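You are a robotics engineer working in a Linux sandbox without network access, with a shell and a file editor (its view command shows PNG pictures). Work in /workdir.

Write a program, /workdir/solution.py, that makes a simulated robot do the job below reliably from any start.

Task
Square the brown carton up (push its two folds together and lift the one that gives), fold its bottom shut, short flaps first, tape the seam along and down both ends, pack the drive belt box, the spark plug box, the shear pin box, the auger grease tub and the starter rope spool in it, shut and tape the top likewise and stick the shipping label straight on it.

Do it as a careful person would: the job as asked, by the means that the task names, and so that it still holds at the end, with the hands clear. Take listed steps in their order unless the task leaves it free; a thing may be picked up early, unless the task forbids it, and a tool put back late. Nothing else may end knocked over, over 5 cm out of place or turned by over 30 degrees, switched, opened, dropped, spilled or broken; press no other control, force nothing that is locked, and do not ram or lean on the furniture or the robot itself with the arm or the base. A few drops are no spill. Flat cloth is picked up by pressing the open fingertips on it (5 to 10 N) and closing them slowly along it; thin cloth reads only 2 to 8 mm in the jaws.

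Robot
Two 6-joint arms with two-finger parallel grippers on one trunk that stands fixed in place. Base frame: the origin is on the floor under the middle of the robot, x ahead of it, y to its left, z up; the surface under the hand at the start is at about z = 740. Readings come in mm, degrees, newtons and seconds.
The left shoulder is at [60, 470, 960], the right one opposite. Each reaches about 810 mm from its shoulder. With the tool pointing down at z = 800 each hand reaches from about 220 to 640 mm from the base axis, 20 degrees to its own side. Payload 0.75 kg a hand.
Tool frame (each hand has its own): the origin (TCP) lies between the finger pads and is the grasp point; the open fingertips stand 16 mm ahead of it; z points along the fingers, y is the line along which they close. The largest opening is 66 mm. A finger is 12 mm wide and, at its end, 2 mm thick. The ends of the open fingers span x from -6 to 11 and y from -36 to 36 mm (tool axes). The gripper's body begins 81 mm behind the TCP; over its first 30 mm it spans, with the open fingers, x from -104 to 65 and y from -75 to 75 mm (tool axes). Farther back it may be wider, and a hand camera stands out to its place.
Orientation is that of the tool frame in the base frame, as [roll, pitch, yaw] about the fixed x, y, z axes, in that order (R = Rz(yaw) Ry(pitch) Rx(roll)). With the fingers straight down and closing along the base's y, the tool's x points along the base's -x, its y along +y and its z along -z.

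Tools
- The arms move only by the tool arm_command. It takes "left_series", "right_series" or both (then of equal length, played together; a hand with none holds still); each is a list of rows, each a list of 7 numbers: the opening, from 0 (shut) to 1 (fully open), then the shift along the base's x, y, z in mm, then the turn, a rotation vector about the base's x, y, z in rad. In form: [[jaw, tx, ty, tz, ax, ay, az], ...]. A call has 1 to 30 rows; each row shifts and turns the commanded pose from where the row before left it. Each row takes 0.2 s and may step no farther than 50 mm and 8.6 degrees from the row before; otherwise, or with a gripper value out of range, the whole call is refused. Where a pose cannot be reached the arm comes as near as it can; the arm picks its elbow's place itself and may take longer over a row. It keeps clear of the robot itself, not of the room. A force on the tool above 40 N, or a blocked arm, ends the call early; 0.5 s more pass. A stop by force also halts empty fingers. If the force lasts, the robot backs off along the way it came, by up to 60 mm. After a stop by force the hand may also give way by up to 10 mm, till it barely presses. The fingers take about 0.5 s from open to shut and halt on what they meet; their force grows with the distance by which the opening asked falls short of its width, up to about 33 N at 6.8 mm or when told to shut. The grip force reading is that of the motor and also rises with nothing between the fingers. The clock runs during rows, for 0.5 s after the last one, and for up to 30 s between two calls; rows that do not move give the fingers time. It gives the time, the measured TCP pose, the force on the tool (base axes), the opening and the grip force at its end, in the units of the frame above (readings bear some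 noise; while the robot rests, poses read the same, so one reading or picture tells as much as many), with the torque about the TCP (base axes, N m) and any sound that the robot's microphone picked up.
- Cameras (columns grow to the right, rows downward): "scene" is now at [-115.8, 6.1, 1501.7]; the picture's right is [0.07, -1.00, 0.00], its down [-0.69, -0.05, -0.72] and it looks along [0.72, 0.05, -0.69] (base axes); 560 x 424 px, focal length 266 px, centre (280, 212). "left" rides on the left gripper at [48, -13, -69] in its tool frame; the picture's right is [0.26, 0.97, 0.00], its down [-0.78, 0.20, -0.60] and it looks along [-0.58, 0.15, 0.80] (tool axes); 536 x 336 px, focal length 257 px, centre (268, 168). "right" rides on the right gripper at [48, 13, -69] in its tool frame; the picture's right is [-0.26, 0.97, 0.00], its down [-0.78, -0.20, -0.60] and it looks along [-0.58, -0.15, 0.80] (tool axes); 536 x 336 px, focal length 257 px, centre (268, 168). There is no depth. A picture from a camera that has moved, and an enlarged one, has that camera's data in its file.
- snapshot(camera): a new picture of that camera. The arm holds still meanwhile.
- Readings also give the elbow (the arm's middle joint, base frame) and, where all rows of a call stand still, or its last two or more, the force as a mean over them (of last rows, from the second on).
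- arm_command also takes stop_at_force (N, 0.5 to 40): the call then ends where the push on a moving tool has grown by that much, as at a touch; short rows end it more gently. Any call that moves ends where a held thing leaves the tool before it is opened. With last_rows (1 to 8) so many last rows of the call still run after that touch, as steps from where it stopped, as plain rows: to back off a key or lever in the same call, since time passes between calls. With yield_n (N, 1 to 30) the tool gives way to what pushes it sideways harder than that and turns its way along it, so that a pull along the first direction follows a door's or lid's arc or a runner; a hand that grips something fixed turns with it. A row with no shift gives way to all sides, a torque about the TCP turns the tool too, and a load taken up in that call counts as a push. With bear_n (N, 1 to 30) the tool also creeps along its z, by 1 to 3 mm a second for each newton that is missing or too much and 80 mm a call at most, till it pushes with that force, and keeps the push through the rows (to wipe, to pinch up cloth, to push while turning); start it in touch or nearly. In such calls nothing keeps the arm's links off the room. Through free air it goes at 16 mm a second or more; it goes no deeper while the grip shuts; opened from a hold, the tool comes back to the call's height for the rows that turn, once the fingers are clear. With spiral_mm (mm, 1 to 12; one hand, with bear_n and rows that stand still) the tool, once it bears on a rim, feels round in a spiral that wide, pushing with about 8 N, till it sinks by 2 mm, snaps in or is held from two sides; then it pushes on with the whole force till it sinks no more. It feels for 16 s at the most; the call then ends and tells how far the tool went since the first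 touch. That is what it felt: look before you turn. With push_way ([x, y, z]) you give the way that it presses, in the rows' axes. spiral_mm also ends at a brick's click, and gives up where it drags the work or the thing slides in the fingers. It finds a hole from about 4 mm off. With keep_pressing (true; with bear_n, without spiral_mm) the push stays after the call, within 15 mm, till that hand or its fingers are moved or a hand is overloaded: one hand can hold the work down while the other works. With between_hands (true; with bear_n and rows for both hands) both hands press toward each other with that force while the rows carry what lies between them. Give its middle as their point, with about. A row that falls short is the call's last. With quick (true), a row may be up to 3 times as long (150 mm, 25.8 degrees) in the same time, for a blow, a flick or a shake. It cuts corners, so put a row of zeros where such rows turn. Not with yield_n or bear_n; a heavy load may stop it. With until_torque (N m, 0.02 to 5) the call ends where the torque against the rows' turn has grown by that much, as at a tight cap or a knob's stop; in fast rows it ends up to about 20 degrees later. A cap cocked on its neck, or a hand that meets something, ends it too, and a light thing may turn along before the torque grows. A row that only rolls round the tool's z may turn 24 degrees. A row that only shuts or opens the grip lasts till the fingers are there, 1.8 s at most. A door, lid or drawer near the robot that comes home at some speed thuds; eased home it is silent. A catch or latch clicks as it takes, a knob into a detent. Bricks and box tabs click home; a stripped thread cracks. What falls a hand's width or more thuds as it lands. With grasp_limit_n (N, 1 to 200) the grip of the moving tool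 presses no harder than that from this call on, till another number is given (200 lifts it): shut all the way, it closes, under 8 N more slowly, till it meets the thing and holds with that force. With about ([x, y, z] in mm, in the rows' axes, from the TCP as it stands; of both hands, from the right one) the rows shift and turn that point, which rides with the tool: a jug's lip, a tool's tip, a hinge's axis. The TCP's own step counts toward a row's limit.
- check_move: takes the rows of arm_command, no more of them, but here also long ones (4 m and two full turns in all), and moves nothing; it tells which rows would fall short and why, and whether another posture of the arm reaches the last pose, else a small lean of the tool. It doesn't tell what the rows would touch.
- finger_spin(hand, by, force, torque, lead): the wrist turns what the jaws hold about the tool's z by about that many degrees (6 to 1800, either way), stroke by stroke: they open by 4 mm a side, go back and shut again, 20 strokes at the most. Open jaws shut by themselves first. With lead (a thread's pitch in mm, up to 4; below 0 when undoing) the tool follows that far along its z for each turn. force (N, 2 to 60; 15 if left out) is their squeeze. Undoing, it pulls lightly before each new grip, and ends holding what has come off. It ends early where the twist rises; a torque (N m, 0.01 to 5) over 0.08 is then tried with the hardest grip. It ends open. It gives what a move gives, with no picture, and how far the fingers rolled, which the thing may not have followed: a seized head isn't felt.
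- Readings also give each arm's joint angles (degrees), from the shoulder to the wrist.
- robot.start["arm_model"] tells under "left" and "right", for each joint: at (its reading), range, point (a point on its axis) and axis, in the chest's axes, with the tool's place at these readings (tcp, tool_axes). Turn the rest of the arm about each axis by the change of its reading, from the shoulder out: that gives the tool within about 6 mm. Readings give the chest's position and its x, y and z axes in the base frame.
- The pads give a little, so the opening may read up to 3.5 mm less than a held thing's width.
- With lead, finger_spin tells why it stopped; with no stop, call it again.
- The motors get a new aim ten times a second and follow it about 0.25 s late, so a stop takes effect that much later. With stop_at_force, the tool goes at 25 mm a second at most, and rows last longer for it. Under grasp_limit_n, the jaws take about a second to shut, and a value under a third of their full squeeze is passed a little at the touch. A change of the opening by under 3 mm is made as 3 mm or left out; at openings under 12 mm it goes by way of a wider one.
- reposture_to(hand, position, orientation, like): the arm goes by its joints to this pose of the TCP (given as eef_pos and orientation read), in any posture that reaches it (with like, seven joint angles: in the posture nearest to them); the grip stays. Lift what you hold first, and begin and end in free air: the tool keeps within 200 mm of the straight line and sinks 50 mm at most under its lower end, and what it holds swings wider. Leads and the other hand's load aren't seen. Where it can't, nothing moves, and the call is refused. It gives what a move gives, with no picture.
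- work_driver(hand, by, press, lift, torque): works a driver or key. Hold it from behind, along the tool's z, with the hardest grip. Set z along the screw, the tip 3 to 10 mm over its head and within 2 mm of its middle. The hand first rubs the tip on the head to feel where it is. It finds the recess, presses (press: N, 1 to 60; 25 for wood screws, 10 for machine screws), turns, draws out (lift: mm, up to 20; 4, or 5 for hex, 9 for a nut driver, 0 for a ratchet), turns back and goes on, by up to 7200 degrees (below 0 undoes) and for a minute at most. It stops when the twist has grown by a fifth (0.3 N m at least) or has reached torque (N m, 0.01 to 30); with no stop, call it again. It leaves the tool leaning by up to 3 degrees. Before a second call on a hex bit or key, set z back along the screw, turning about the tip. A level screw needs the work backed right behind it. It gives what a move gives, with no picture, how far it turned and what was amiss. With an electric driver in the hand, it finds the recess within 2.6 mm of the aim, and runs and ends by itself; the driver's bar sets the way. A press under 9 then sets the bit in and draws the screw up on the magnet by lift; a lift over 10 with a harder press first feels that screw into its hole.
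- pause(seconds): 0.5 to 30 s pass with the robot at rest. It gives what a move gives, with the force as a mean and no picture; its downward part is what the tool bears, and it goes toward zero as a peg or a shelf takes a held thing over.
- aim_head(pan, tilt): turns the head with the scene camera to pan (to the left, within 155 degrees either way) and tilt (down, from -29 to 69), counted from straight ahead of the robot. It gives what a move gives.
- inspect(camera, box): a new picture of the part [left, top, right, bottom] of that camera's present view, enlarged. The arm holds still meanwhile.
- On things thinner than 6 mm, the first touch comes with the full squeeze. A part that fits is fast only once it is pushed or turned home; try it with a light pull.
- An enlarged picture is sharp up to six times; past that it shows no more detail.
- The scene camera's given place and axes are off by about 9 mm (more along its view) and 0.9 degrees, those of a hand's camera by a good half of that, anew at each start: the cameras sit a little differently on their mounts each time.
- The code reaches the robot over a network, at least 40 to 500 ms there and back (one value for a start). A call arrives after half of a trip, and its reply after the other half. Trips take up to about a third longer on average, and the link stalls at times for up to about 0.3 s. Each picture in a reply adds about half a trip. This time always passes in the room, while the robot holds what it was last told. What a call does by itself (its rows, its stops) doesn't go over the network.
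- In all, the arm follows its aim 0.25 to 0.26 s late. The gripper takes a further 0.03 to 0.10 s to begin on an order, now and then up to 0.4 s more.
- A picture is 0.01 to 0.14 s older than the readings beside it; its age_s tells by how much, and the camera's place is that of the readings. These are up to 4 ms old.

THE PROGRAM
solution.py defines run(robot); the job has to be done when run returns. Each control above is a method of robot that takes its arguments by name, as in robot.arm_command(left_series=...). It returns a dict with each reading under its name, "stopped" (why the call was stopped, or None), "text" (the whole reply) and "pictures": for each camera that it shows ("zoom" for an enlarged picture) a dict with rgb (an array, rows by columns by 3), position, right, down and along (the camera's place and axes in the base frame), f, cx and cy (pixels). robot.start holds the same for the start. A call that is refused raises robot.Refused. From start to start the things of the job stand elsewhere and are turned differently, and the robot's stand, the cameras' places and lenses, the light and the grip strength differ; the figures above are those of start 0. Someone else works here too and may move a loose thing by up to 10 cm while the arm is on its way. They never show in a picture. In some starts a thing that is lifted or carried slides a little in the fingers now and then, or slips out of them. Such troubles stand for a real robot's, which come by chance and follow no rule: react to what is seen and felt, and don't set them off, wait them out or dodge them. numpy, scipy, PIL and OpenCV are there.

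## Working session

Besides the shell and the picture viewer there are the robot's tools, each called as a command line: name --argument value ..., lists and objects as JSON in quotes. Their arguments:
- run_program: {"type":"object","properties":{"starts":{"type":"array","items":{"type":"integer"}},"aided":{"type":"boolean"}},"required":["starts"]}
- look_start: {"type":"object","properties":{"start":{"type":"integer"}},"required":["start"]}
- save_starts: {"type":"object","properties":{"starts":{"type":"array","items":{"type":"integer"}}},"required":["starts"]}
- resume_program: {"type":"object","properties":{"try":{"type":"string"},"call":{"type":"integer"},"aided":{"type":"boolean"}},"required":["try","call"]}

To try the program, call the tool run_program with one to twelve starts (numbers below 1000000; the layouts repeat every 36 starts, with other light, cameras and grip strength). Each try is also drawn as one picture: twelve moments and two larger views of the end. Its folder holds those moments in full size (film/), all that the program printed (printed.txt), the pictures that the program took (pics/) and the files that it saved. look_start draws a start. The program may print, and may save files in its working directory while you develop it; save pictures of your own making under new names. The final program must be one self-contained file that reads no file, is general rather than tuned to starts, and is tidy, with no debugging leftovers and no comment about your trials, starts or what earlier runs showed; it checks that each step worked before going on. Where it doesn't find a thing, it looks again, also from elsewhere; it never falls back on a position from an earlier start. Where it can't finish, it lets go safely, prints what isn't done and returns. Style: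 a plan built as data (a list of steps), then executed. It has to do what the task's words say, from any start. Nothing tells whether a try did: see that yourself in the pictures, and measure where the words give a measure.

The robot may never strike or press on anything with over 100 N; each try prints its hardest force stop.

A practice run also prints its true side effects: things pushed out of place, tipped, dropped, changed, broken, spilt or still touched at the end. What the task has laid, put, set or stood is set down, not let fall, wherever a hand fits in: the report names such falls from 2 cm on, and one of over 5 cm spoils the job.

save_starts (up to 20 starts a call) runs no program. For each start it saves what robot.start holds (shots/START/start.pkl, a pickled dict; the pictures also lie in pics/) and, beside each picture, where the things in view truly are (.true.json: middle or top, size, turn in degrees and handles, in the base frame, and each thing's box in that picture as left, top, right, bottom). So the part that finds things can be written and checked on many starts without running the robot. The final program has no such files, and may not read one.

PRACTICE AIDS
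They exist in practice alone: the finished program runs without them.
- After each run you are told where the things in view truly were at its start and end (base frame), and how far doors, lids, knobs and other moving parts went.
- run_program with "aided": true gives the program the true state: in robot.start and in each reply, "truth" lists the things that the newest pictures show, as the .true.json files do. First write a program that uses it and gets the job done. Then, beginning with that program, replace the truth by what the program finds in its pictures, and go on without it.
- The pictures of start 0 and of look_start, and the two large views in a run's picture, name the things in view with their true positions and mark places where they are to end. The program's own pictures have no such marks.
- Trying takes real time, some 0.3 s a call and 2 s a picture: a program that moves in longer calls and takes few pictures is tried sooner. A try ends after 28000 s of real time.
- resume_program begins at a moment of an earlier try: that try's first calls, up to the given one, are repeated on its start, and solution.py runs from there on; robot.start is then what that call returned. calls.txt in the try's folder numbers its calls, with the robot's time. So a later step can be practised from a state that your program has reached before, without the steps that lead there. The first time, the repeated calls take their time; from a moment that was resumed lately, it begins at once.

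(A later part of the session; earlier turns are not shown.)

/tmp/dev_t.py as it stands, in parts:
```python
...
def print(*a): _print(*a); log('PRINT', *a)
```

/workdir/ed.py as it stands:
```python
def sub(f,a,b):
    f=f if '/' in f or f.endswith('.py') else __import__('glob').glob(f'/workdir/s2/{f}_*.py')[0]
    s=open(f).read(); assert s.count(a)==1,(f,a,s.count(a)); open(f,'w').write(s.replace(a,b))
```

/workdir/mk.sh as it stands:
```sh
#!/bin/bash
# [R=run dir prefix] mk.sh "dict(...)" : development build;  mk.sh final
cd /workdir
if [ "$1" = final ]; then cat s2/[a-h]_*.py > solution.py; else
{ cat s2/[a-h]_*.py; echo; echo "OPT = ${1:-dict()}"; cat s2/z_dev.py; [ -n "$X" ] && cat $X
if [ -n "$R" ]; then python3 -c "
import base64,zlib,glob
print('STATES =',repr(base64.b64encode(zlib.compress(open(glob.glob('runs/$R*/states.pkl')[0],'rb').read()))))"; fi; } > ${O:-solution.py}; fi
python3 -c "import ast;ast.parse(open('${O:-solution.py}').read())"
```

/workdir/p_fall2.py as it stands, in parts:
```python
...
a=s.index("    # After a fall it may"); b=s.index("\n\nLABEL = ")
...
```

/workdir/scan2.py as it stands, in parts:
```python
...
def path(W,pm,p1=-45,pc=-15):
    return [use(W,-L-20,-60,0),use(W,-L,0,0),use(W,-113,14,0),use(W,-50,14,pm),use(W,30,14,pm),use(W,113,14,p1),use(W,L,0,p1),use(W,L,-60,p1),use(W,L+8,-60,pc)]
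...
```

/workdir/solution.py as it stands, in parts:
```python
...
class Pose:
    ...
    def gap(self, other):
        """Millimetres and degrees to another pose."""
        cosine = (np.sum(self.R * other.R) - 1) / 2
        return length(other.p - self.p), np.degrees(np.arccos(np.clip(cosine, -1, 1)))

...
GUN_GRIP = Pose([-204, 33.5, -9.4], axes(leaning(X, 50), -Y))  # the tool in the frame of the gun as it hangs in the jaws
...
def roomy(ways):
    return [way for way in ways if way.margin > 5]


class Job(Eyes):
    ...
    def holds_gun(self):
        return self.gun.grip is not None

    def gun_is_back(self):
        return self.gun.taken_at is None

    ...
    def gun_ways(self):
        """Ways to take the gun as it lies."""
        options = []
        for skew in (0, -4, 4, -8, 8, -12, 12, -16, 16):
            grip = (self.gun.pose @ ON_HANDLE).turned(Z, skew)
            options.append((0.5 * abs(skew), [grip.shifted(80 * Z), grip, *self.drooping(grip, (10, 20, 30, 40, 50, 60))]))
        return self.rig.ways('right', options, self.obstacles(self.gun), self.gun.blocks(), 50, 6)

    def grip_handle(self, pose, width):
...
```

```bash
cd /workdir; cat /tmp/mockall.out; cut -c1-230 runs/104_start15/log.txt | tail -62 | head -50
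```

```text
done: 36 label slides: 4
  #68 |r 491 -473 772 e 1 2 19 F -4 0 8 w49 
PRINT Trouble as I take the tape gun: a move ended early: stopped in row 6 (right hand): the force on the tool passed its limit at 47 N (the readings are from after the stop); the commanded pose is now the measured one.
  #69 |r 489 -472 860 e -2 1 -2 F 1 -1 -3 w50 || 356 -128 757 m80 t2 up0.05 fl [nan nan nan  0.] far [nan  0. nan -1.] 
  #70 |r 356 -446 1024 e 0 -2 0 F 5 0 1 w50 || 356 -128 757 m80 t2 up0.05 fl [nan nan nan  0.] far [nan nan nan -1.] 
   find_carton #73 4.0s  q 0.44 0.44 365 -129 746 m79 t2 up0.00 fl [0. 0. 0. 0.] | expected 365 -129 746 m79 t2 up0.00 fl [0. 0. 0. 0.] | true 356 -128 756 m80 t2 up0.05 fl [nan nan  0.  0.]
   find #76 0.9s  q 0.21 -0.45 0.87 tape gun 345 -338 769 146 err -1 2 0 0 
   find #76 0.3s  q 0.37 -1.00 1.00 label 582 -446 815 -20 err -5 0 0 0 
   find #76 0.0s  q -1.00 0.94 0.68 drive belt box 578 -105 753 98 err -2 -1 0 -1 
   find #76 0.0s  q 0.78 0.78 -1.00 spark plug box 291 195 752 38 err 1 -2 0 -1 
   find #76 0.0s  q 0.71 0.72 -1.00 shear pin box 264 105 754 128 err 0 -1 0 0 
   find #76 0.1s  q 0.69 0.68 -1.00 auger grease tub 415 124 758 0 err -2 -2 0 0 
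   find #76 0.2s  q 0.70 0.90 -1.00 starter rope spool 511 86 755 0 err -5 -2 0 0 
   find #77 0.4s  q 0.88 tape gun 343 -339 769 147 err -3 1 0 0 
  #78 |r 490 -475 835 e 1 -1 2 F -5 1 0 w50 || 356 -128 757 m80 t2 up0.05 fl [nan nan nan  0.] far [-0.  0. nan -1.] 
   check_place #79 0.1s  Gun tape gun 343 -339 769 147 err -3 1 0 0
  #80 |r 491 -472 770 e 1 2 17 F -24 -1 31 w48 
PRINT Trouble as I take the tape gun: the fingers have come down on the tape gun.
  #81 |r 488 -473 841 e -3 -1 -20 F -1 0 -3 w50 
  #82 |r 356 -444 1023 e 0 0 -1 F 4 0 2 w50 || 356 -128 757 m80 t2 up0.05 fl [nan nan nan  0.] far [nan nan nan -1.] 
   find_carton #85 3.2s  q 0.44 0.45 365 -129 746 m79 t2 up0.00 fl [0. 0. 0. 0.] | expected 365 -129 746 m79 t2 up0.00 fl [0. 0. 0. 0.] | true 356 -128 756 m80 t2 up0.05 fl [nan nan  0.  0.]
   find #88 0.7s  q 0.22 -0.46 0.87 tape gun 345 -338 769 146 err -1 1 0 0 
   find #88 0.2s  q 0.37 -1.00 1.01 label 582 -446 815 -20 err -5 0 0 0 
   find #88 0.1s  q -1.00 0.94 0.68 drive belt box 578 -105 753 98 err -2 -1 0 0 
   find #88 0.0s  q 0.78 0.78 -1.00 spark plug box 292 195 752 37 err 2 -2 0 -2 
   find #88 0.1s  q 0.71 0.72 -1.00 shear pin box 265 105 754 125 err 1 -1 0 -2 
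   find #88 0.1s  q 0.69 0.68 -1.00 auger grease tub 414 123 758 0 err -3 -3 0 0 
   find #88 0.2s  q 0.69 0.88 -1.00 starter rope spool 512 86 755 0 err -4 -2 0 0 
   find #89 0.3s  q 0.89 tape gun 344 -338 769 147 err -2 1 0 0 
  #90 |r 490 -473 837 e -1 0 4 F -6 -1 1 w50 || 356 -128 757 m80 t2 up0.05 fl [nan nan nan  0.] far [-0.  0. nan -1.] 
  #91 |r 492 -473 832 e 1 1 -1 F -5 0 1 w50 
   check_place #92 0.1s  Gun tape gun 344 -338 769 147 err -2 1 0 0
   !! clock: 136.4 stopped in row 6 (right hand): the force on the tool passed its limit at 42 N (the readings are from after the stop); the commanded pose is now the measured one
  #93 |r 491 -473 773 e 0 0 20 F -4 -1 7 w49 
PRINT Trouble as I take the tape gun: a move ended early: stopped in row 6 (right hand): the force on the tool passed its limit at 42 N (the readings are from after the stop); the commanded pose is now the measured one.
  #94 |r 489 -471 861 e -2 1 -2 F 0 0 -4 w50 || 356 -128 757 m80 t2 up0.05 fl [nan nan nan  0.] far [nan  0. nan -1.] 
  #95 |r 357 -445 1024 e 0 -1 0 F 5 0 2 w50 || 356 -128 757 m80 t2 up0.05 fl [nan nan nan  0.] far [nan nan nan -1.] 
   find_carton #98 3.4s  q 0.44 0.45 365 -129 746 m79 t2 up0.00 fl [0. 0. 0. 0.] | expected 365 -129 746 m79 t2 up0.00 fl [0. 0. 0. 0.] | true 356 -128 756 m80 t2 up0.05 fl [nan nan  0.  0.]
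   find #101 0.7s  q 0.19 -0.46 0.87 tape gun 345 -337 769 146 err -1 2 0 0 
   find #101 0.2s  q 0.37 -1.00 1.01 label 582 -446 815 -20 err -5 0 0 0 
   find #101 0.1s  q -1.00 0.94 0.68 drive belt box 578 -105 753 98 err -2 -1 0 0 
   find #101 0.1s  q 0.78 0.78 -1.00 spark plug box 291 195 752 37 err 1 -2 0 -2 
   find #101 0.1s  q 0.71 0.72 -1.00 shear pin box 264 105 754 128 err 0 -1 0 1 
   find #101 0.1s  q 0.69 0.68 -1.00 auger grease tub 415 124 758 0 err -2 -2 0 0 
   find #101 0.2s  q 0.70 0.88 -1.00 starter rope spool 510 86 755 0 err -6 -2 0 0 
   find #102 0.3s  q 0.89 tape gun 344 -339 769 147 err -1 1 0 0 
  #103 |r 490 -475 835 e -1 -2 2 F -5 0 0 w50 || 356 -128 757 m80 t2 up0.05 fl [nan nan nan  0.] far [-0.  0. nan -1.] 
   check_place #104 0.1s  Gun tape gun 344 -339 769 147 err -1 1 0 0
   !! clock: 150.4 stopped in row 6 (right hand): the force on the tool passed its limit at 43 N (the readings are from after the stop); the commanded pose is now the measured one
  #105 |r 492 -472 774 e 1 2 21 F -5 -1 5 w49 
PRINT Trouble as I take the tape gun: a move ended early: stopped in row 6 (right hand): the force on the tool passed its limit at 43 N (the readings are from after the stop); the commanded pose is now the measured one.
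```

```bash
cd /workdir; grep -n "find_carton\|||\|PRINT\|spark" runs/104_start4/log.txt | cut -c1-260 | head -50
```

```text
2:  #1 |l 357 444 1021 e 1 0 -3 F 6 -1 3 w66 |r 358 -441 1021 e 1 3 -3 F 5 1 1 w66 || 305 -151 747 m90 t2 up0.00 fl [nan nan nan  0.] far [nan nan nan  0.] 
3:  #12 |l 434 90 965 e -2 0 2 F -5 8 -1 w66 |r 317 -223 1074 e -1 1 0 F -2 -1 -2 w66 || 304 -151 747 m90 t2 up0.00 fl [ 0. nan nan  0.] far [ 0.  0. nan  0.] 
4:  #15 |l 478 49 1050 e 2 0 1 F 2 -4 -1 w66 |r 418 -297 995 e 0 -4 -2 F 4 3 1 w66 || 305 -151 747 m90 t2 up0.00 fl [nan nan nan  0.] far [ 0.  0. nan  0.] 
5:  #18 |l 409 239 943 e 1 0 -4 F 3 -4 -1 w66 |r 487 -42 993 e 1 2 4 F -6 -7 -3 w66 || 304 -151 747 m90 t2 up-0.00 fl [ 0.  0. nan  0.] far [ 0.  0. nan  0.] 
6:  #21 |l 461 210 1001 e -1 1 0 F -7 2 -3 w66 |r 283 -11 998 e -2 0 -3 F 2 4 0 w66 || 304 -151 747 m90 t2 up0.00 fl [ 0. nan nan  0.] far [ 0.  0. nan  0.] 
7:  #24 |l 491 209 993 e 0 0 1 F -6 5 -2 w66 |r 368 44 950 e 3 -2 2 F -9 -8 -2 w66 || 304 -151 747 m90 t2 up-0.00 fl [ 0.  0. nan  0.] far [ 0.  0. nan  0.] 
8:  #27 |l 428 278 934 e -1 -1 -2 F 6 -1 -1 w66 |r 321 -31 1023 e -1 2 -3 F 2 7 2 w66 || 304 -151 747 m90 t2 up0.00 fl [ 0. nan nan  0.] far [ 0.  0. nan  0.] 
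9:  #30 |l 428 263 967 e 1 2 0 F 5 -3 1 w66 |r 457 -73 975 e 1 -1 1 F 4 6 0 w66 || 304 -151 746 m90 t2 up-0.00 fl [ 0.  0. nan nan] far [ 0.  0. nan  0.] 
10:  #33 |l 452 33 1053 e 1 -3 2 F -4 4 -2 w66 |r 366 -191 999 e 0 2 0 F 0 2 -2 w66 || 304 -151 747 m90 t2 up0.00 fl [ 0. nan nan  0.] far [ 0.  0. nan  0.] 
11:  #36 |l 356 445 1022 e -1 1 -2 F 5 0 2 w66 |r 355 -447 1025 e -1 -3 1 F 6 1 1 w66 || 305 -151 747 m90 t2 up0.00 fl [nan nan nan  0.] far [nan nan nan  0.] 
14:   find_carton #40 1.7s  q 0.46 304 -150 746 m90 t2 up0.00 fl [0. 0. 0. 0.] | expected none | true 305 -151 747 m90 t2 up0.00 fl [nan nan nan  0.]
18:   find #43 0.1s  q 0.85 0.84 -1.00 spark plug box 294 108 752 86 err -2 2 0 0 
24:  #45 |r 319 -494 833 e 0 0 0 F 1 0 3 w50 || 305 -151 747 m90 t2 up0.00 fl [nan  0. nan  0.] far [nan  0. nan  0.] 
29:  #51 |r 414 -487 919 e 0 0 1 F -5 1 -5 w22 || 305 -151 747 m90 t2 up0.00 fl [nan nan nan  0.] far [nan nan nan  0.] 
35:   find_carton #61 3.7s  q 0.46 0.46 305 -150 746 m90 t2 up0.00 fl [0. 0. 0. 0.] | expected 304 -150 746 m90 t2 up0.00 fl [0. 0. 0. 0.] | true 305 -151 747 m90 t2 up0.00 fl [nan nan nan  0.]
39:   find #64 0.0s  q 0.85 0.84 -1.00 spark plug box 294 107 752 86 err -2 1 0 0 
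43:PRINT FELL 0 ('367 -562 767 150', [0.06, 0.0, -1.0]) {'centre': [367.0, -563.0, 767.0], 'yaw': 149.0, 'tilt': 176, 'handles': [[439.0, -625.0, 761.0]]}
46:  #66 |r 464 -639 813 e -2 1 0 F -4 2 0 w56 || none 
47:  #67 |r 466 -641 741 e 0 -1 -2 F 0 0 5 w56 || 305 -151 747 m90 t2 up0.00 fl [nan nan nan nan] far [nan nan nan  0.] 
51:  #73 |r 227 -502 1074 e 2 -1 1 F -3 0 -8 w22 || 305 -151 747 m90 t2 up0.00 fl [nan nan nan  0.] far [nan nan nan nan] 
52:  #75 |r 615 -437 1087 e -1 1 -1 F -8 0 -7 w22 || none 
53:  #76 |r 407 -559 917 e 3 -1 3 F 5 -1 -2 w22 || 305 -151 747 m90 t2 up0.00 fl [nan nan nan  0.] far [nan nan nan  0.] 
62:PRINT READY True ('416 -533 769 30', [0.0, 0.0, 1.0]) {'centre': [415.0, -533.0, 769.0], 'yaw': 29.0, 'tilt': 0, 'handles': [[342.0, -595.0, 769.0]]}
70:  #96 |r 458 -528 996 e 0 -1 -1 F 0 0 -8 w22 || 305 -151 747 m90 t2 up0.00 fl [nan nan nan nan] far [nan nan nan  0.] 
71:  #97 |r 355 -443 1023 e -1 1 -1 F 7 0 -3 w22 || 305 -151 747 m90 t2 up0.00 fl [nan nan nan  0.] far [nan nan nan  0.] 
74:  #100 |r 374 -336 1111 e 0 2 7 F 2 0 0 w30 || 302 -146 747 m89 t2 up0.00 fl [nan nan nan  0.] far [nan nan nan  0.] thud
76:  #103 |r 356 -354 1185 e 0 -2 -10 F -3 0 -4 w0 || none 
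77:  #104 |r 355 -445 1025 e -2 -1 1 F 0 1 3 w0 || 302 -146 747 m89 t2 up0.00 fl [nan nan nan  0.] far [nan nan nan  0.] 
78:   find_carton #107 3.1s  q 0.46 0.46 302 -145 746 m89 t2 up0.00 fl [0. 0. 0. 0.] | expected 305 -150 746 m90 t2 up0.00 fl [0. 0. 0. 0.] | true 302 -146 747 m89 t2 up0.00 fl [nan nan nan  0.]
82:   find #110 0.1s  q 0.85 0.84 -1.00 spark plug box 294 107 752 86 err -2 1 0 0 
86:PRINT FELL 1 ('473 -430 767 -75', [0.06, 0.0, -1.0]) {'centre': [472.0, -433.0, 767.0], 'yaw': -75.0, 'tilt': 176, 'handles': [[465.0, -339.0, 761.0]]}
89:  #112 |r 472 -464 841 e 0 0 2 F -6 1 1 w0 || 302 -146 747 m89 t2 up0.00 fl [nan nan nan  0.] far [nan  0. nan  0.] 
90:  #113 |r 474 -465 800 e 2 -1 5 F -4 -2 16 w0 || 302 -146 747 m89 t2 up0.00 fl [nan nan nan  0.] far [ 0.  0. nan  0.] 
92:  #115 |r 504 -501 799 e 2 15 5 F -9 8 27 w0 || 302 -146 747 m89 t2 up0.00 fl [nan nan nan  0.] far [nan nan nan  0.] 
98:  #120 |r 486 -346 815 e -1 0 3 F -5 -2 1 w56 || 302 -146 747 m89 t2 up0.00 fl [nan nan nan  0.] far [ 0.  0. nan  0.] 
99:  #121 |r 486 -347 741 e -1 -1 -2 F 2 0 3 w56 || 302 -146 747 m89 t2 up-0.00 fl [nan -0. nan  0.] far [ 0.  0. nan  0.] 
102:  #126 |r 530 -508 1077 e 0 -1 3 F -9 1 -9 w22 || none 
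104:  #129 |r 408 -557 920 e 3 1 6 F 6 0 -1 w22 || 302 -146 747 m89 t2 up0.00 fl [nan nan nan  0.] far [nan nan nan  0.] 
113:PRINT READY True ('425 -529 769 30', [0.0, 0.0, 1.0]) {'centre': [424.0, -529.0, 769.0], 'yaw': 29.0, 'tilt': 0, 'handles': [[351.0, -590.0, 769.0]]}
121:  #149 |r 466 -525 998 e -2 -2 0 F 1 0 -6 w22 || 303 -146 747 m89 t2 up-0.00 fl [nan nan nan nan] far [nan nan nan  0.] 
122:  #150 |r 358 -442 1022 e 2 2 -2 F 5 0 -3 w22 || 302 -146 747 m89 t2 up0.00 fl [nan nan nan  0.] far [nan nan nan  0.] 
124:  #152 |r 366 -380 992 e 0 -1 0 F 0 1 -2 w22 || 302 -146 747 m89 t2 up-0.00 fl [nan -0. nan  0.] far [ 0.  0. nan  0.] 
125:  #153 |r 366 -379 992 e 0 1 0 F 0 0 0 w30 || 315 -45 760 m92 t2 up0.00 fl [nan nan nan  0.] far [nan nan nan  0.] 
127:  #156 |r 366 -394 1082 e -1 1 3 F -4 1 -2 w0 || 315 -45 761 m92 t2 up0.01 fl [nan nan nan nan] far [nan nan nan  0.] 
128:  #157 |r 356 -445 1021 e 0 -1 -3 F 6 0 2 w0 || 315 -45 760 m92 t2 up0.00 fl [nan nan nan  0.] far [nan nan nan  0.] 
129:   find_carton #161 3.3s  q 0.37 0.38 325 -41 746 m90 t2 up0.00 fl [0. 0. 0. 0.] | expected 302 -145 746 m89 t2 up0.00 fl [0. 0. 0. 0.] | true 315 -45 760 m92 t2 up0.00 fl [nan nan nan  0.]
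135:  #172 |l 230 351 1014 e 0 1 0 F 4 -2 2 w66 || 315 -45 760 m93 t2 up-0.00 fl [ 0. -0. nan nan] far [ 0. nan nan  0.] 
136:  #174 |l 357 444 1024 e 0 0 0 F -5 1 -3 w66 || 315 -45 760 m92 t2 up0.00 fl [nan nan nan  0.] far [nan nan nan  0.] 
137:  #175 |l 207 193 1016 e 1 -1 2 F -2 4 -3 w66 || 315 -45 759 m92 t2 up0.00 fl [ 0. -0. nan  0.] far [ 0. -0. nan nan] 
138:  #177 |l 354 445 1021 e -2 1 -4 F 5 -1 2 w66 || 315 -45 760 m92 t2 up0.00 fl [nan nan nan  0.] far [nan nan nan  0.] 
```

```bash
cd /workdir; ls runs/104_start15/film runs/104_start15/pics | head -80; cat lk.py | head -30; sed -n 20,47p runs/104_start15/log.txt | cut -c1-200
```

```text
runs/104_start15/film:
00_0s.png
01_18s.png
02_30s.png
03_47s.png
04_63s.png
05_73s.png
06_84s.png
07_98s.png
08_111s.png
09_126s.png
10_140s.png
11_158s.png

runs/104_start15/pics:
000_left.json
000_left.png
000_right.json
000_right.png
000_scene.json
000_scene.png
003_scene.json
003_scene.png
004_zoom.json
004_zoom.png
005_zoom.json
005_zoom.png
006_zoom.json
006_zoom.png
007_zoom.json
007_zoom.png
008_zoom.json
008_zoom.png
009_zoom.json
009_zoom.png
010_zoom.json
010_zoom.png
011_zoom.json
011_zoom.png
014_left.json
014_left.png
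015_right.json
015_right.png
018_left.json
018_left.png
019_right.json
019_right.png
022_left.json
022_left.png
023_right.json
023_right.png
026_left.json
026_left.png
027_right.json
027_right.png
029_left.json
029_left.png
030_right.json
030_right.png
034_left.json
034_left.png
035_right.json
035_right.png
038_left.json
038_left.png
039_right.json
039_right.png
042_left.json
042_left.png
043_right.json
043_right.png
046_scene.json
046_scene.png
047_scene.json
047_scene.png
048_scene.json
048_scene.png
049_zoom.json
049_zoom.png
050_zoom.json
import pickle,cv2,numpy as np,os,subprocess
os.environ['O']='/tmp/dev_t.py'; subprocess.run(['./mk.sh']); g={'__name__':'sol'}; exec(open('/tmp/dev_t.py').read(),g); globals().update({k:v for k,v in g.items() if k[0]!='_' and k!='print'})
def recs(f):
    with open(f,'rb') as h:
        while True:
            try: yield pickle.load(h)
            except EOFError: return
def mkview(d):
    v=object.__new__(View); v.rgb=cv2.imdecode(d['png'],1); v.wood=d['wood']; v.known={}; v.f=d['f']; v.middle=d['middle']; v.place=Pose(*d['place']); v.given=Pose(*d['given']); return v
if __name__=='__main__':
  tiles=[]
  for r in recs('runs/098_start162/looks.pkl'):
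    if r['kind'] in('find_everything','check_place'):
        for d in r['views']:
            if d['cam'] in HANDS:
                v=mkview(d); px=v.pixels(vec(218,47,760))
                if v.holds(px) and len(tiles)<8:
                    c=cv2.getRectSubPix(v.rgb,(120,120),tuple(map(float,px))); m=cv2.getRectSubPix(np.uint8(v.shows('blue'))*255,(120,120),tuple(map(float,px)))
                    t=sample(v.tones,v.pixels(np.array([[218+a,47+b,768] for a in(-15,0,15) for b in (-25,25)]))[None])[0]
                    print(d['n'],r['kind'],np.round(100*t).astype(int).tolist())
                    tiles.append(cv2.resize(np.vstack([c,np.dstack([m]*3)]),None,fx=1.6,fy=1.6))
  cv2.imwrite('/tmp/a.png',np.hstack(tiles)[...,::-1])
   find #43 0.1s  q 0.69 0.68 -1.00 auger grease tub 415 124 758 0 err -2 -2 0 0 
   find #43 0.2s  q 0.70 0.88 -1.00 starter rope spool 512 85 755 0 err -4 -3 0 0 
   find_everything #43 3.4s  leaflet 644 -87 740 4 true [740.0, -78.0, 873.0]
   find #44 0.2s  q 0.89 tape gun 510 -447 769 11 err -2 7 0 2 
  #45 |r 310 -451 834 e -1 0 1 F 0 0 3 w50 || 361 -153 747 m75 t2 up-0.00 fl [nan  0. nan  0.] far [ 0.  0. nan  0.] 
   check_place #46 0.1s  Gun tape gun 510 -447 769 11 err -2 7 0 2
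  #47 |r 312 -452 754 e 1 0 1 F 2 0 2 w50 
  #48 |r 311 -452 753 e 0 0 -1 F 1 -2 9 w24 
  #50 |r 402 -421 919 e 1 -1 1 F -6 -1 -5 w22 || 360 -150 747 m76 t2 up-0.00 fl [nan  0. nan  0.] far [ 0.  0. nan  0.] 
  #52 |r 400 -421 997 e 0 0 -1 F 1 0 -7 w22 || 360 -150 747 m76 t2 up0.00 fl [nan nan nan  0.] far [ 0.  0. nan  0.] 
  #53 |r 357 -445 1024 e 1 -1 0 F 5 1 -2 w22 || 360 -150 747 m76 t2 up-0.00 fl [nan nan nan  0.] far [nan nan nan  0.] 
   find_gun_in_hand #54 0.1s  [-202.5   33.5   -7.5] droop 56 roller err 3 -2 -6
  #55 |r 356 -445 1025 e 0 -1 2 F 4 0 0 w30 || 356 -128 757 m80 t2 up0.02 fl [nan nan nan  0.] far [nan nan nan -1.] 
  #57 |r 356 -446 1027 e 0 0 1 F 4 0 1 w0 || 356 -128 757 m80 t2 up0.05 fl [nan nan nan  0.] far [nan nan nan -1.] 
  #58 |l 358 442 1025 e 1 -2 1 F -4 0 -3 w66 
   find_carton #61 2.8s  q 0.42 0.44 365 -129 746 m79 t2 up0.00 fl [0. 0. 0. 0.] | expected 359 -154 746 m75 t2 up0.00 fl [0. 0. 0. 0.] | true 356 -128 756 m80 t2 up0.05 fl [nan nan  0.  0.]
   find #64 0.8s  q 0.19 -0.46 0.87 tape gun 345 -337 769 146 err -1 2 0 0 
   find #64 0.3s  q 0.37 -1.00 1.01 label 581 -446 815 -20 err -6 0 0 0 
   find #64 0.1s  q -1.00 0.94 0.68 drive belt box 578 -105 753 98 err -2 -1 0 -1 
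   find #64 0.0s  q 0.78 0.78 -1.00 spark plug box 292 196 752 38 err 2 -1 0 -1 
   find #64 0.0s  q 0.71 0.72 -1.00 shear pin box 264 105 754 128 err 0 -1 0 1 
   find #64 0.1s  q 0.69 0.68 -1.00 auger grease tub 415 124 758 0 err -2 -2 0 0 
   find #64 0.1s  q 0.71 0.88 -1.00 starter rope spool 512 85 755 0 err -4 -3 0 0 
PRINT FELL 0 ('435 -457 769 146', [0.0, 0.0, 1.0]) {'centre': [437.0, -459.0, 769.0], 'yaw': 147.0, 'tilt': 0, 'handles': [[525.0, -496.0, 769.0]]}
PRINT READY True ('435 -457 769 146', [0.0, 0.0, 1.0]) {'centre': [437.0, -459.0, 769.0], 'yaw': 147.0, 'tilt': 0, 'handles': [[525.0, -496.0, 769.0]]}
   find #65 0.2s  q 0.88 tape gun 344 -339 769 147 err -2 1 0 0 
  #66 |r 491 -472 833 e 1 2 0 F -5 1 1 w50 || 356 -128 757 m80 t2 up0.05 fl [nan nan nan  0.] far [-0.  0. nan -1.] 
   check_place #67 0.1s  Gun tape gun 344 -339 769 147 err -2 1 0 0
```

```bash
cd /workdir; python3 -c "
import cv2,numpy as np
ims=[cv2.imread('runs/104_start15/film/'+n) for n in ('06_84s.png','08_111s.png','10_140s.png','11_158s.png')]
print(ims[0].shape)
ims=[cv2.resize(i,(640,int(640*i.shape[0]/i.shape[1]))) for i in ims]
cv2.imwrite('/tmp/a.png',np.vstack([np.hstack(ims[:2]),np.hstack(ims[2:])]))"; ls runs/104_start15/pics | tail -8
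```

```text
(400, 640, 3)
130_zoom.json
130_zoom.png
131_zoom.json
131_zoom.png
132_zoom.json
132_zoom.png
133_zoom.json
133_zoom.png
```

View /tmp/a.png

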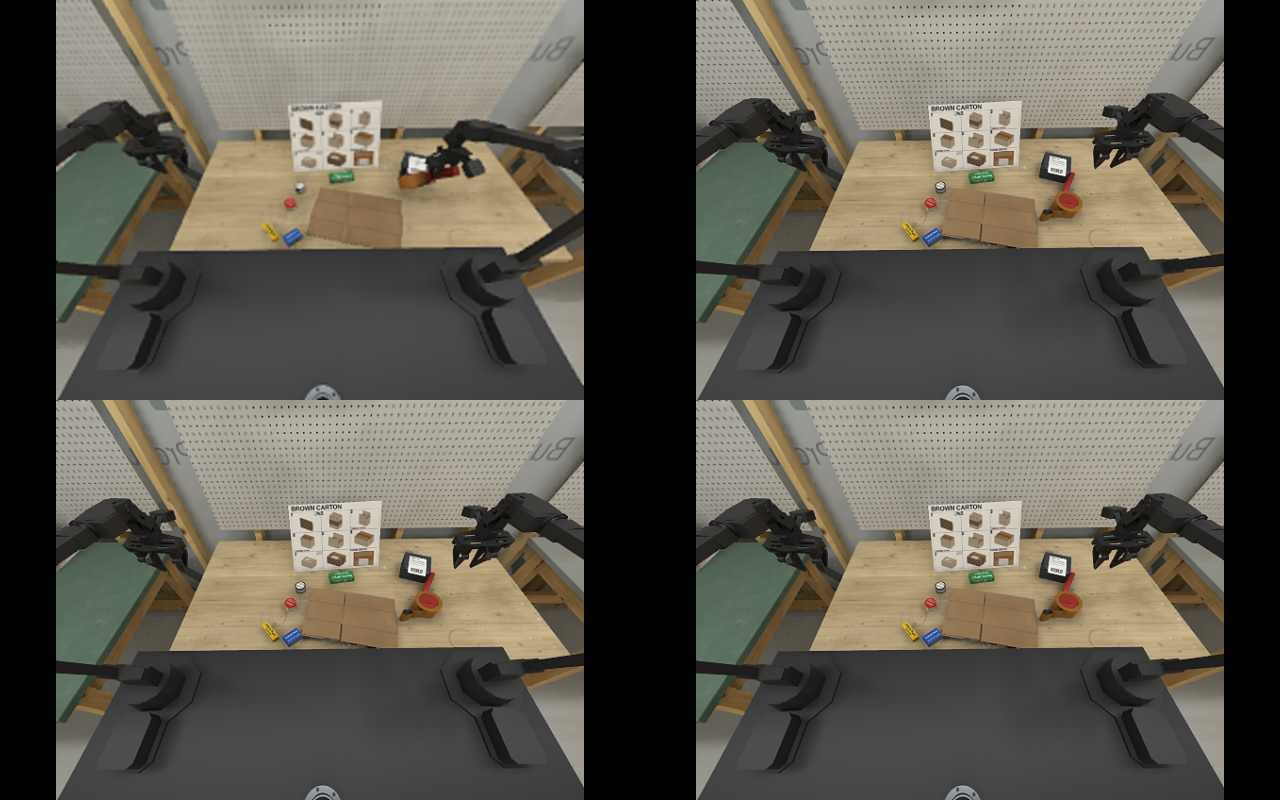

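```bash
cd /workdir; cat > _e.py <<'EOF'
from ed import sub
sub('d', """    taken_at = None  # the tool's pose as it took the handle, until the gun is back there
""", """    taken_at = None  # the tool's pose as it took the handle, until the gun is back there
    missed_at = None  # its pose as the jaws failed to get at the handle
""")
sub('g', """        self.grip_handle(path[1], 21)
        self.gun.taken_at, self.gun.grip = self.gun.taken_at or path[1], GUN_GRIP
""", """        self.gun.missed_at = self.gun.pose
        self.grip_handle(path[1], 21)
        self.gun.taken_at, self.gun.missed_at, self.gun.grip = self.gun.taken_at or path[1], None, GUN_GRIP
""")
sub('g', """        return self.holds_gun() or self.gun_is_back() or bool(self.gun.pose and roomy(self.gun_ways()))
""", """        gun = self.gun
        if self.holds_gun() or self.gun_is_back():
            return True
        return bool(gun.pose and not (gun.missed_at and max(gun.missed_at.gap(gun.pose)) < 12) and roomy(self.gun_ways()))
""")
EOF
python3 _e.py; awk 'length>126' s2/[a-h]_*.py; python3 mock2.py 15 3 2>&1 | tail -4; python3 mfall.py 0 2>&1 | tail -3; ./mk.sh final; cp solution.py final_105.py; rm -rf s2_bak_105; cp -r s2 s2_bak_105; python3 -m pyflakes solution.py 2>&1 | head; wc solution.py
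```

```text
   sim 1133 real 14
-- 3
ALL DONE
   sim 1065 real 13
30 B 329 -227 -149 [] end 445 -177 759 place 250 -537 769 -2 the hands cannot get there
[(('A', ''), 28), (('A', 'lay'), 1), (('B', 'FAIL'), 1), (('B', 'drag drag drag lay'), 1), (('B', 'drag drag lay'), 2), (('B', 'drag lay'), 6), (('B', 'lay'), 32), (('C', 'drag drag drag tip'), 1), (('C', 'drag tip'), 4), (('C', 'tip'), 19), (('C', 'tip lay'), 13)] {'C': (0.8, 2.5), 'B': (2.8, 15.0), 'A': (0.1, 3.5)} [17, 17, 17, 17, 17, 17, 17, 17, 17, 17, 17, 17, 18, 18, 18, 18, 18, 18, 18, 18, 18, 19, 19, 19, 19, 19, 19, 19, 19, 19, 19, 19, 19, 19, 19, 19, 19, 19, 20, 20, 21, 21, 21, 21, 21, 21, 21, 23, 23, 24, 24, 25, 25, 25, 25]
python3.13: No module named pyflakes
  2509  15088 123610 solution.py
```

run_program --starts '[270,277,242,244]'

```text
start 270: the program ran to its end; ended at 1207 s after 640 calls; force stops 0; side effects: none; picture: runs/105_start270/film.png
truly, at the start (base frame, mm): brown carton middle [431.0, -11.0, 742.0], turned -82.0 degrees; drive belt box middle [270.0, 302.0, 753.0], turned 99.0 degrees; brown carton inside top [387.0, -18.0, 818.0], turned -82.0 degrees; spark plug box middle [483.0, 263.0, 752.0], turned -173.0 degrees; shear pin box middle [218.0, 47.0, 754.0], turned 82.0 degrees; auger grease tub middle [596.0, -55.0, 758.0], turned 33.0 degrees; starter rope spool middle [365.0, 240.0, 755.0], turned 125.0 degrees; shipping label middle [567.0, -380.0, 815.0], turned -88.0 degrees; brown carton back bottom flap middle [365.0, -172.0, 751.0], turned to 0.0 degrees (shut 90.0, open 0.0); brown carton front bottom flap middle [343.0, -24.0, 742.0], turned to 0.0 degrees (shut 90.0, open 0.0); brown carton back wall middle [453.0, -159.0, 751.0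], turned to 178.0 degrees (shut 90.0, open 0.0); brown carton left bottom flap middle [342.0, 11.0, 748.0], turned to 0.0 degrees (shut 90.0, open 0.0); brown carton left wall middle [426.0, 24.0, 748.0], turned to 2.0 degrees (shut 90.0, open 0.0); brown carton back top flap middle [541.0, -147.0, 751.0], turned to 0.0 degrees (shut 90.0, open 0.0); brown carton front top flap middle [519.0, 2.0, 742.0], turned to 0.0 degrees (shut 90.0, open 0.0); brown carton left top flap middle [510.0, 36.0, 748.0], turned to 0.0 degrees (shut 90.0, open 0.0)
truly, at the end (base frame, mm): brown carton middle [359.0, -139.0, 792.0], turned 156.0 degrees; starter rope spool middle [306.0, -68.0, 762.0], turned 138.0 degrees; shipping label middle [396.0, -36.0, 845.0], turned -114.0 degrees; red tape gun middle [486.0, -523.0, 769.0], turned 0.0 degrees; label feeder middle [593.0, -379.0, 777.0], turned -88.0 degrees; brown carton front top flap middle [374.0, -104.0, 843.0], turned to 90.1 degrees (shut 90.0, open 0.0); brown carton left top flap middle [456.0, -99.0, 839.0], turned to 90.0 degrees (shut 90.0, open 0.0); brown carton left wall middle [491.0, -114.0, 792.0], turned to 88.8 degrees (shut 90.0, open 0.0)
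truly, parts that move: brown carton back bottom flap turns from 90 (shut) to 0 (open) degrees: 0 at the start, -39.4 to 90.3 on the way, 90 at the end; brown carton front bottom flap turns from 90 (shut) to 0 (open) degrees: 0 at the start, -42.2 to 90.3 on the way, 90 at the end; brown carton back wall turns from 90 (shut) to 0 (open) degrees: 178 at the start, 45 to 178 on the way, 91.2 at the end; brown carton left bottom flap turns from 90 (shut) to 0 (open) degrees: 0 at the start, 0 to 145.3 on the way, 89.7 at the end; brown carton left wall turns from 90 (shut) to 0 (open) degrees: 2 at the start, 2 to 135 on the way, 88.8 at the end; brown carton back top flap turns from 90 (shut) to 0 (open) degrees: 0 at the start, -39 to 90.3 on the way, 90.3 at the end; brown carton front top flap turns from 90 (shut) to 0 (open) degrees: 0 at the start, -38.4 to 90.3 on the way, 90.1 at the end; brown carton left top flap turns from 90 (shut) to 0 (open) degrees: 0 at the start, 0 to 141 on the way, 90 at the end
The carton is packed, taped and labelled.

start 277: the program ran to its end; ended at 1519 s after 845 calls; force stops 0; side effects: none; picture: runs/105_start277/film.png
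truly, at the start (base frame, mm): drive belt box middle [506.0, 413.0, 753.0], turned -163.0 degrees; brown carton inside top [280.0, 125.0, 818.0], turned -64.0 degrees; spark plug box middle [354.0, 330.0, 752.0], turned -163.0 degrees; shear pin box middle [257.0, 322.0, 754.0], turned -16.0 degrees; auger grease tub middle [530.0, 243.0, 758.0], turned -173.0 degrees; starter rope spool middle [373.0, 468.0, 755.0], turned -52.0 degrees; shipping label middle [581.0, -236.0, 815.0], turned -72.0 degrees; brown carton back bottom flap middle [306.0, -29.0, 751.0], turned to 0.0 degrees (shut 90.0, open 0.0); brown carton back wall middle [385.0, 9.0, 751.0], turned to 178.0 degrees (shut 90.0, open 0.0); brown carton front bottom flap middle [240.0, 106.0, 742.0], turned to 0.0 degrees (shut 90.0, open 0.0); brown carton left bottom flap middle [228.0, 139.0, 748.0], turned to 0.0 degrees (shut 90.0, open 0.0); brown carton back top flap middle [465.0, 48.0, 751.0], turned to 0.0 degrees (shut 90.0, open 0.0); brown carton left wall middle [305.0, 176.0, 748.0], turned to 2.0 degrees (shut 90.0, open 0.0); brown carton front top flap middle [400.0, 183.0, 742.0], turned to 0.0 degrees (shut 90.0, open 0.0); brown carton left top flap middle [381.0, 213.0, 748.0], turned to 0.0 degrees (shut 90.0, open 0.0)
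truly, at the end (base frame, mm): brown carton middle [355.0, -137.0, 792.0], turned 156.0 degrees; starter rope spool middle [305.0, -73.0, 762.0], turned -74.0 degrees; shipping label middle [394.0, -40.0, 845.0], turned -114.0 degrees; red tape gun middle [414.0, -406.0, 769.0], turned -11.0 degrees; brown carton front top flap middle [370.0, -102.0, 843.0], turned to 90.1 degrees (shut 90.0, open 0.0); brown carton left top flap middle [452.0, -96.0, 839.0], turned to 90.0 degrees (shut 90.0, open 0.0); label feeder middle [605.0, -228.0, 777.0], turned -72.0 degrees; brown carton left wall middle [487.0, -111.0, 792.0], turned to 88.9 degrees (shut 90.0, open 0.0)
truly, parts that move: brown carton back bottom flap turns from 90 (shut) to 0 (open) degrees: 0 at the start, -42.3 to 90.3 on the way, 90 at the end; brown carton back wall turns from 90 (shut) to 0 (open) degrees: 178 at the start, 45 to 178 on the way, 91.1 at the end; brown carton front bottom flap turns from 90 (shut) to 0 (open) degrees: 0 at the start, -40.9 to 90.3 on the way, 90 at the end; brown carton left bottom flap turns from 90 (shut) to 0 (open) degrees: 0 at the start, 0 to 145.6 on the way, 89.7 at the end; brown carton back top flap turns from 90 (shut) to 0 (open) degrees: 0 at the start, -36.3 to 90.3 on the way, 90.3 at the end; brown carton left wall turns from 90 (shut) to 0 (open) degrees: 2 at the start, 2 to 106.4 on the way, 88.9 at the end; brown carton front top flap turns from 90 (shut) to 0 (open) degrees: 0 at the start, -42.9 to 90.3 on the way, 90.1 at the end; brown carton left top flap turns from 90 (shut) to 0 (open) degrees: 0 at the start, 0 to 141 on the way, 90 at the end
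Trouble as I make room for the carton: the jaws have missed the spark plug box.
Trouble as I make room for the carton: the spark plug box has slipped out.
Trouble as I tape the bottom to the other end: the right hand cannot reach [ 442.  -87. 1199.].
Trouble as I tape the bottom to the other end: a move ended early: stopped in row 12 (right hand): the held thing left the tool; the commanded pose is now the measured one.
Trouble as I tape the top to the other end: a move ended early: stopped in row 4 (right hand): the held thing left the tool; the commanded pose is now the measured one.
Trouble as I tape the top to the other end: a move ended early: stopped in row 5 (right hand): the held thing left the tool; the commanded pose is now the measured one.
Trouble as I see that the tape gun lies ready: a move ended early: stopped in row 7 (right hand): the held thing left the tool; the commanded pose is now the measured one.
The carton is packed, taped and labelled.

start 242: the program ran to its end; ended at 971 s after 542 calls; force stops 3, the hardest at 40 N; side effects: none; picture: runs/105_start242/film.png
truly, at the start (base frame, mm): brown carton middle [351.0, -41.0, 742.0], turned -92.0 degrees; drive belt box middle [525.0, 167.0, 753.0], turned -12.0 degrees; brown carton inside top [306.0, -40.0, 818.0], turned -92.0 degrees; spark plug box middle [422.0, 324.0, 752.0], turned -43.0 degrees; shear pin box middle [408.0, 175.0, 754.0], turned -139.0 degrees; auger grease tub middle [280.0, 129.0, 758.0], turned 131.0 degrees; starter rope spool middle [618.0, 287.0, 755.0], turned 146.0 degrees; shipping label middle [645.0, -336.0, 815.0], turned -121.0 degrees; brown carton back wall middle [347.0, -191.0, 751.0], turned to 178.0 degrees (shut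 90.0, open 0.0); brown carton back bottom flap middle [258.0, -189.0, 751.0], turned to 0.0 degrees (shut 90.0, open 0.0); brown carton left wall middle [352.0, -6.0, 748.0], turned to 2.0 degrees (shut 90.0, open 0.0); brown carton front bottom flap middle [262.0, -39.0, 742.0], turned to 0.0 degrees (shut 90.0, open 0.0); brown carton back top flap middle [436.0, -194.0, 751.0], turned to 0.0 degrees (shut 90.0, open 0.0); brown carton left bottom flap middle [267.0, -4.0, 748.0], turned to 0.0 degrees (shut 90.0, open 0.0); brown carton front top flap middle [440.0, -44.0, 742.0], turned to 0.0 degrees (shut 90.0, open 0.0); brown carton left top flap middle [437.0, -9.0, 748.0], turned to 0.0 degrees (shut 90.0, open 0.0)
truly, at the end (base frame, mm): brown carton middle [293.0, -43.0, 792.0], turned 133.0 degrees; drive belt box middle [401.0, 3.0, 760.0], turned 131.0 degrees; starter rope spool middle [272.0, 36.0, 762.0], turned -168.0 degrees; shipping label middle [645.0, -336.0, 815.0], turned -121.0 degrees; red tape gun middle [416.0, -417.0, 769.0], turned 18.0 degrees; brown carton back top flap middle [402.0, 63.0, 881.0], turned to 2.4 degrees (shut 90.0, open 0.0); label feeder middle [667.0, -350.0, 777.0], turned -121.0 degrees; brown carton right top flap middle [298.0, 65.0, 845.0], turned to 81.1 degrees (shut 90.0, open 0.0); brown carton right wall middle [272.0, 93.0, 792.0], turned to 88.3 degrees (shut 90.0, open 0.0); brown carton front top flap middle [298.0, -38.0, 881.0], turned to 11.1 degrees (shut 90.0, open 0.0)
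truly, parts that move: brown carton back wall turns from 90 (shut) to 0 (open) degrees: 178 at the start, 45 to 178 on the way, 91.7 at the end; brown carton back bottom flap turns from 90 (shut) to 0 (open) degrees: 0 at the start, -38.7 to 90.3 on the way, 90 at the end; brown carton left wall turns from 90 (shut) to 0 (open) degrees: 2 at the start, 2 to 135 on the way, 88.3 at the end; brown carton front bottom flap turns from 90 (shut) to 0 (open) degrees: 0 at the start, -41.5 to 90.3 on the way, 90 at the end; brown carton back top flap turns from 90 (shut) to 0 (open) degrees: 0 at the start, -37.9 to 8.5 on the way, 2.4 at the end; brown carton left bottom flap turns from 90 (shut) to 0 (open) degrees: 0 at the start, 0 to 146.9 on the way, 89.7 at the end; brown carton front top flap turns from 90 (shut) to 0 (open) degrees: 0 at the start, -38.7 to 32 on the way, 11.1 at the end; brown carton left top flap turns from 90 (shut) to 0 (open) degrees: 0 at the start, 0 to 143.4 on the way, 86.2 at the end
Trouble as I fold the long top flaps: a move ended early: stopped in row 17 (right hand): the force on the tool passed its limit at 40 N (the readings are from after the stop); the commanded pose is now the measured one.
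Trouble as I fold the long top flaps: a move ended early: stopped in row 14 (right hand): the force on the tool passed its limit at 40 N (the readings are from after the stop); the commanded pose is now the measured one.
Trouble as I fold the long top flaps: a move ended early: stopped in row 14 (right hand): the force on the tool passed its limit at 40 N (the readings are from after the stop); the commanded pose is now the measured one.
Not done: fold the long top flaps; see that the tape gun lies ready; slide the carton into reach to start taping its top; take the tape gun; tape the top from one end; slide the carton into reach to finish taping its top; tape the top to the other end; put the tape gun back; slide the carton into reach to label it; take the label; lay the label on the carton; press the label on

start 244: the program ran to its end; ended at 1265 s after 611 calls; force stops 0; side effects: none; picture: runs/105_start244/film.png
truly, at the start (base frame, mm): brown carton middle [442.0, 9.0, 742.0], turned -81.0 degrees; drive belt box middle [613.0, 302.0, 753.0], turned 86.0 degrees; brown carton inside top [398.0, 2.0, 818.0], turned -81.0 degrees; spark plug box middle [356.0, 289.0, 752.0], turned -67.0 degrees; shear pin box middle [232.0, 370.0, 754.0], turned -44.0 degrees; auger grease tub middle [458.0, 248.0, 758.0], turned 145.0 degrees; starter rope spool middle [435.0, 365.0, 755.0], turned 161.0 degrees; shipping label middle [474.0, -314.0, 815.0], turned -86.0 degrees; brown carton front bottom flap middle [354.0, -5.0, 742.0], turned to 0.0 degrees (shut 90.0, open 0.0); brown carton left bottom flap middle [353.0, 31.0, 748.0], turned to 0.0 degrees (shut 90.0, open 0.0); brown carton back bottom flap middle [377.0, -153.0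, 751.0], turned to 0.0 degrees (shut 90.0, open 0.0); brown carton left wall middle [437.0, 43.0, 748.0], turned to 2.0 degrees (shut 90.0, open 0.0); brown carton back wall middle [464.0, -140.0, 751.0], turned to 178.0 degrees (shut 90.0, open 0.0); brown carton left top flap middle [521.0, 56.0, 748.0], turned to 0.0 degrees (shut 90.0, open 0.0); brown carton front top flap middle [530.0, 22.0, 742.0], turned to 0.0 degrees (shut 90.0, open 0.0); brown carton back top flap middle [552.0, -126.0, 751.0], turned to 0.0 degrees (shut 90.0, open 0.0)
truly, at the end (base frame, mm): brown carton middle [349.0, -143.0, 792.0], turned 152.0 degrees; starter rope spool middle [306.0, -74.0, 762.0], turned 152.0 degrees; shipping label middle [395.0, -44.0, 845.0], turned -119.0 degrees; red tape gun middle [467.0, -463.0, 769.0], turned 11.0 degrees; label feeder middle [500.0, -312.0, 777.0], turned -86.0 degrees; brown carton front top flap middle [367.0, -109.0, 843.0], turned to 90.1 degrees (shut 90.0, open 0.0); brown carton left top flap middle [449.0, -109.0, 839.0], turned to 90.0 degrees (shut 90.0, open 0.0); brown carton left wall middle [483.0, -127.0, 792.0], turned to 89.1 degrees (shut 90.0, open 0.0)
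truly, parts that move: brown carton front bottom flap turns from 90 (shut) to 0 (open) degrees: 0 at the start, -43.1 to 90.3 on the way, 90 at the end; brown carton left bottom flap turns from 90 (shut) to 0 (open) degrees: 0 at the start, 0 to 143.8 on the way, 89.7 at the end; brown carton back bottom flap turns from 90 (shut) to 0 (open) degrees: 0 at the start, -37.7 to 90.3 on the way, 90 at the end; brown carton left wall turns from 90 (shut) to 0 (open) degrees: 2 at the start, 2 to 135 on the way, 89.1 at the end; brown carton back wall turns from 90 (shut) to 0 (open) degrees: 178 at the start, 45 to 178 on the way, 90.9 at the end; brown carton left top flap turns from 90 (shut) to 0 (open) degrees: 0 at the start, 0 to 142.5 on the way, 90 at the end; brown carton front top flap turns from 90 (shut) to 0 (open) degrees: 0 at the start, -38.9 to 90.3 on the way, 90.1 at the end; brown carton back top flap turns from 90 (shut) to 0 (open) degrees: 0 at the start, -38.3 to 90.3 on the way, 90.3 at the end
The carton is packed, taped and labelled.
```

```bash
cd /workdir; cat tz.py | head -30; python3 tz.py 105; ls runs/105_start242; tail -60 runs/105_start242/calls.txt | cut -c1-200; ls runs/105_start242/pics | tail -24
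```

```text
"""tz.py RUN... : for unaided runs, the tape checks (4 or more), the last packed view and the last label view, a row per run"""
import sys,glob,json
from PIL import Image, ImageDraw
rows=[]
for r in sys.argv[1:]:
  for d in sorted(glob.glob(f'runs/{r}*')):
    fs=sorted(glob.glob(d+'/pics/*_zoom.png'),key=lambda f:int(f.split('/')[-1].split('_')[0]))
    info=[(f,int(f.split('/')[-1].split('_')[0]),json.load(open(f[:-3]+'json'))['f']) for f in fs]
    pairs=[(b,b[2]/a[2]) for a,b in zip(info,info[1:]) if b[1]-a[1]<=2 and a[2]<1050 and b[1]>150]
    tape=[b for b,k in pairs if 1.33<k<1.52]
    packed=[b for b,k in pairs if 1.6<k<1.9]
    rows.append((d,tape[:-2]+packed[-1:]+tape[-1:]))
w,h=300,227
n=max(len(r[1]) for r in rows)
W=Image.new('RGB',(w*n,h*len(rows)))
for i,(d,r) in enumerate(rows):
    for j,(f,k,_) in enumerate(r):
        im=Image.open(f).convert('RGB').resize((w,h),Image.LANCZOS); ImageDraw.Draw(im).text((2,2),f'{d[-3:]} #{k}',fill=(255,0,255)); W.paste(im,(w*j,h*i))
W.save('/tmp/a.png')
calls.txt
film
film.png
pics
printed.txt
solution.py
483 848.8 s arm_command
484 849.7 s arm_command
485 850.8 s arm_command
486 852.0 s arm_command
487 853.5 s arm_command
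488 856.8 s arm_command
489 860.0 s arm_command
490 860.0 s inspect
491 861.3 s inspect
492 868.1 s arm_command
493 868.9 s arm_command
494 869.7 s arm_command
495 870.5 s arm_command
496 870.6 s inspect
497 875.9 s arm_command
498 885.5 s pause
499 888.5 s arm_command
500 895.1 s arm_command
501 895.2 s inspect
502 902.0 s arm_command
503 902.8 s arm_command
504 902.9 s inspect
505 907.1 s arm_command
506 908.5 s arm_command
507 909.9 s arm_command
508 914.5 s arm_command
509 914.6 s inspect
510 915.8 s inspect
511 916.0 s inspect
512 916.1 s inspect
513 921.3 s arm_command
514 921.4 s inspect
515 925.0 s arm_command
516 926.4 s arm_command
517 927.8 s arm_command
518 932.5 s arm_command
519 932.6 s inspect
520 933.9 s inspect
521 934.1 s inspect
522 934.2 s inspect
523 939.2 s arm_command
524 940.0 s arm_command
525 940.1 s inspect
526 941.6 s arm_command
527 943.6 s arm_command
528 945.2 s arm_command
529 949.5 s arm_command
530 949.6 s inspect
531 956.0 s arm_command
532 956.8 s arm_command
533 957.6 s arm_command
534 957.6 s inspect
535 961.2 s arm_command
536 962.8 s arm_command
537 964.2 s arm_command
538 969.2 s arm_command
539 969.3 s inspect
540 970.8 s inspect
541 970.9 s inspect
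542 971.0 s inspect
568_zoom.json
568_zoom.png
573_zoom.json
573_zoom.png
574_zoom.json
574_zoom.png
575_zoom.json
575_zoom.png
576_zoom.json
576_zoom.png
579_zoom.json
579_zoom.png
584_zoom.json
584_zoom.png
589_zoom.json
589_zoom.png
594_zoom.json
594_zoom.png
595_zoom.json
595_zoom.png
596_zoom.json
596_zoom.png
597_zoom.json
597_zoom.png
```

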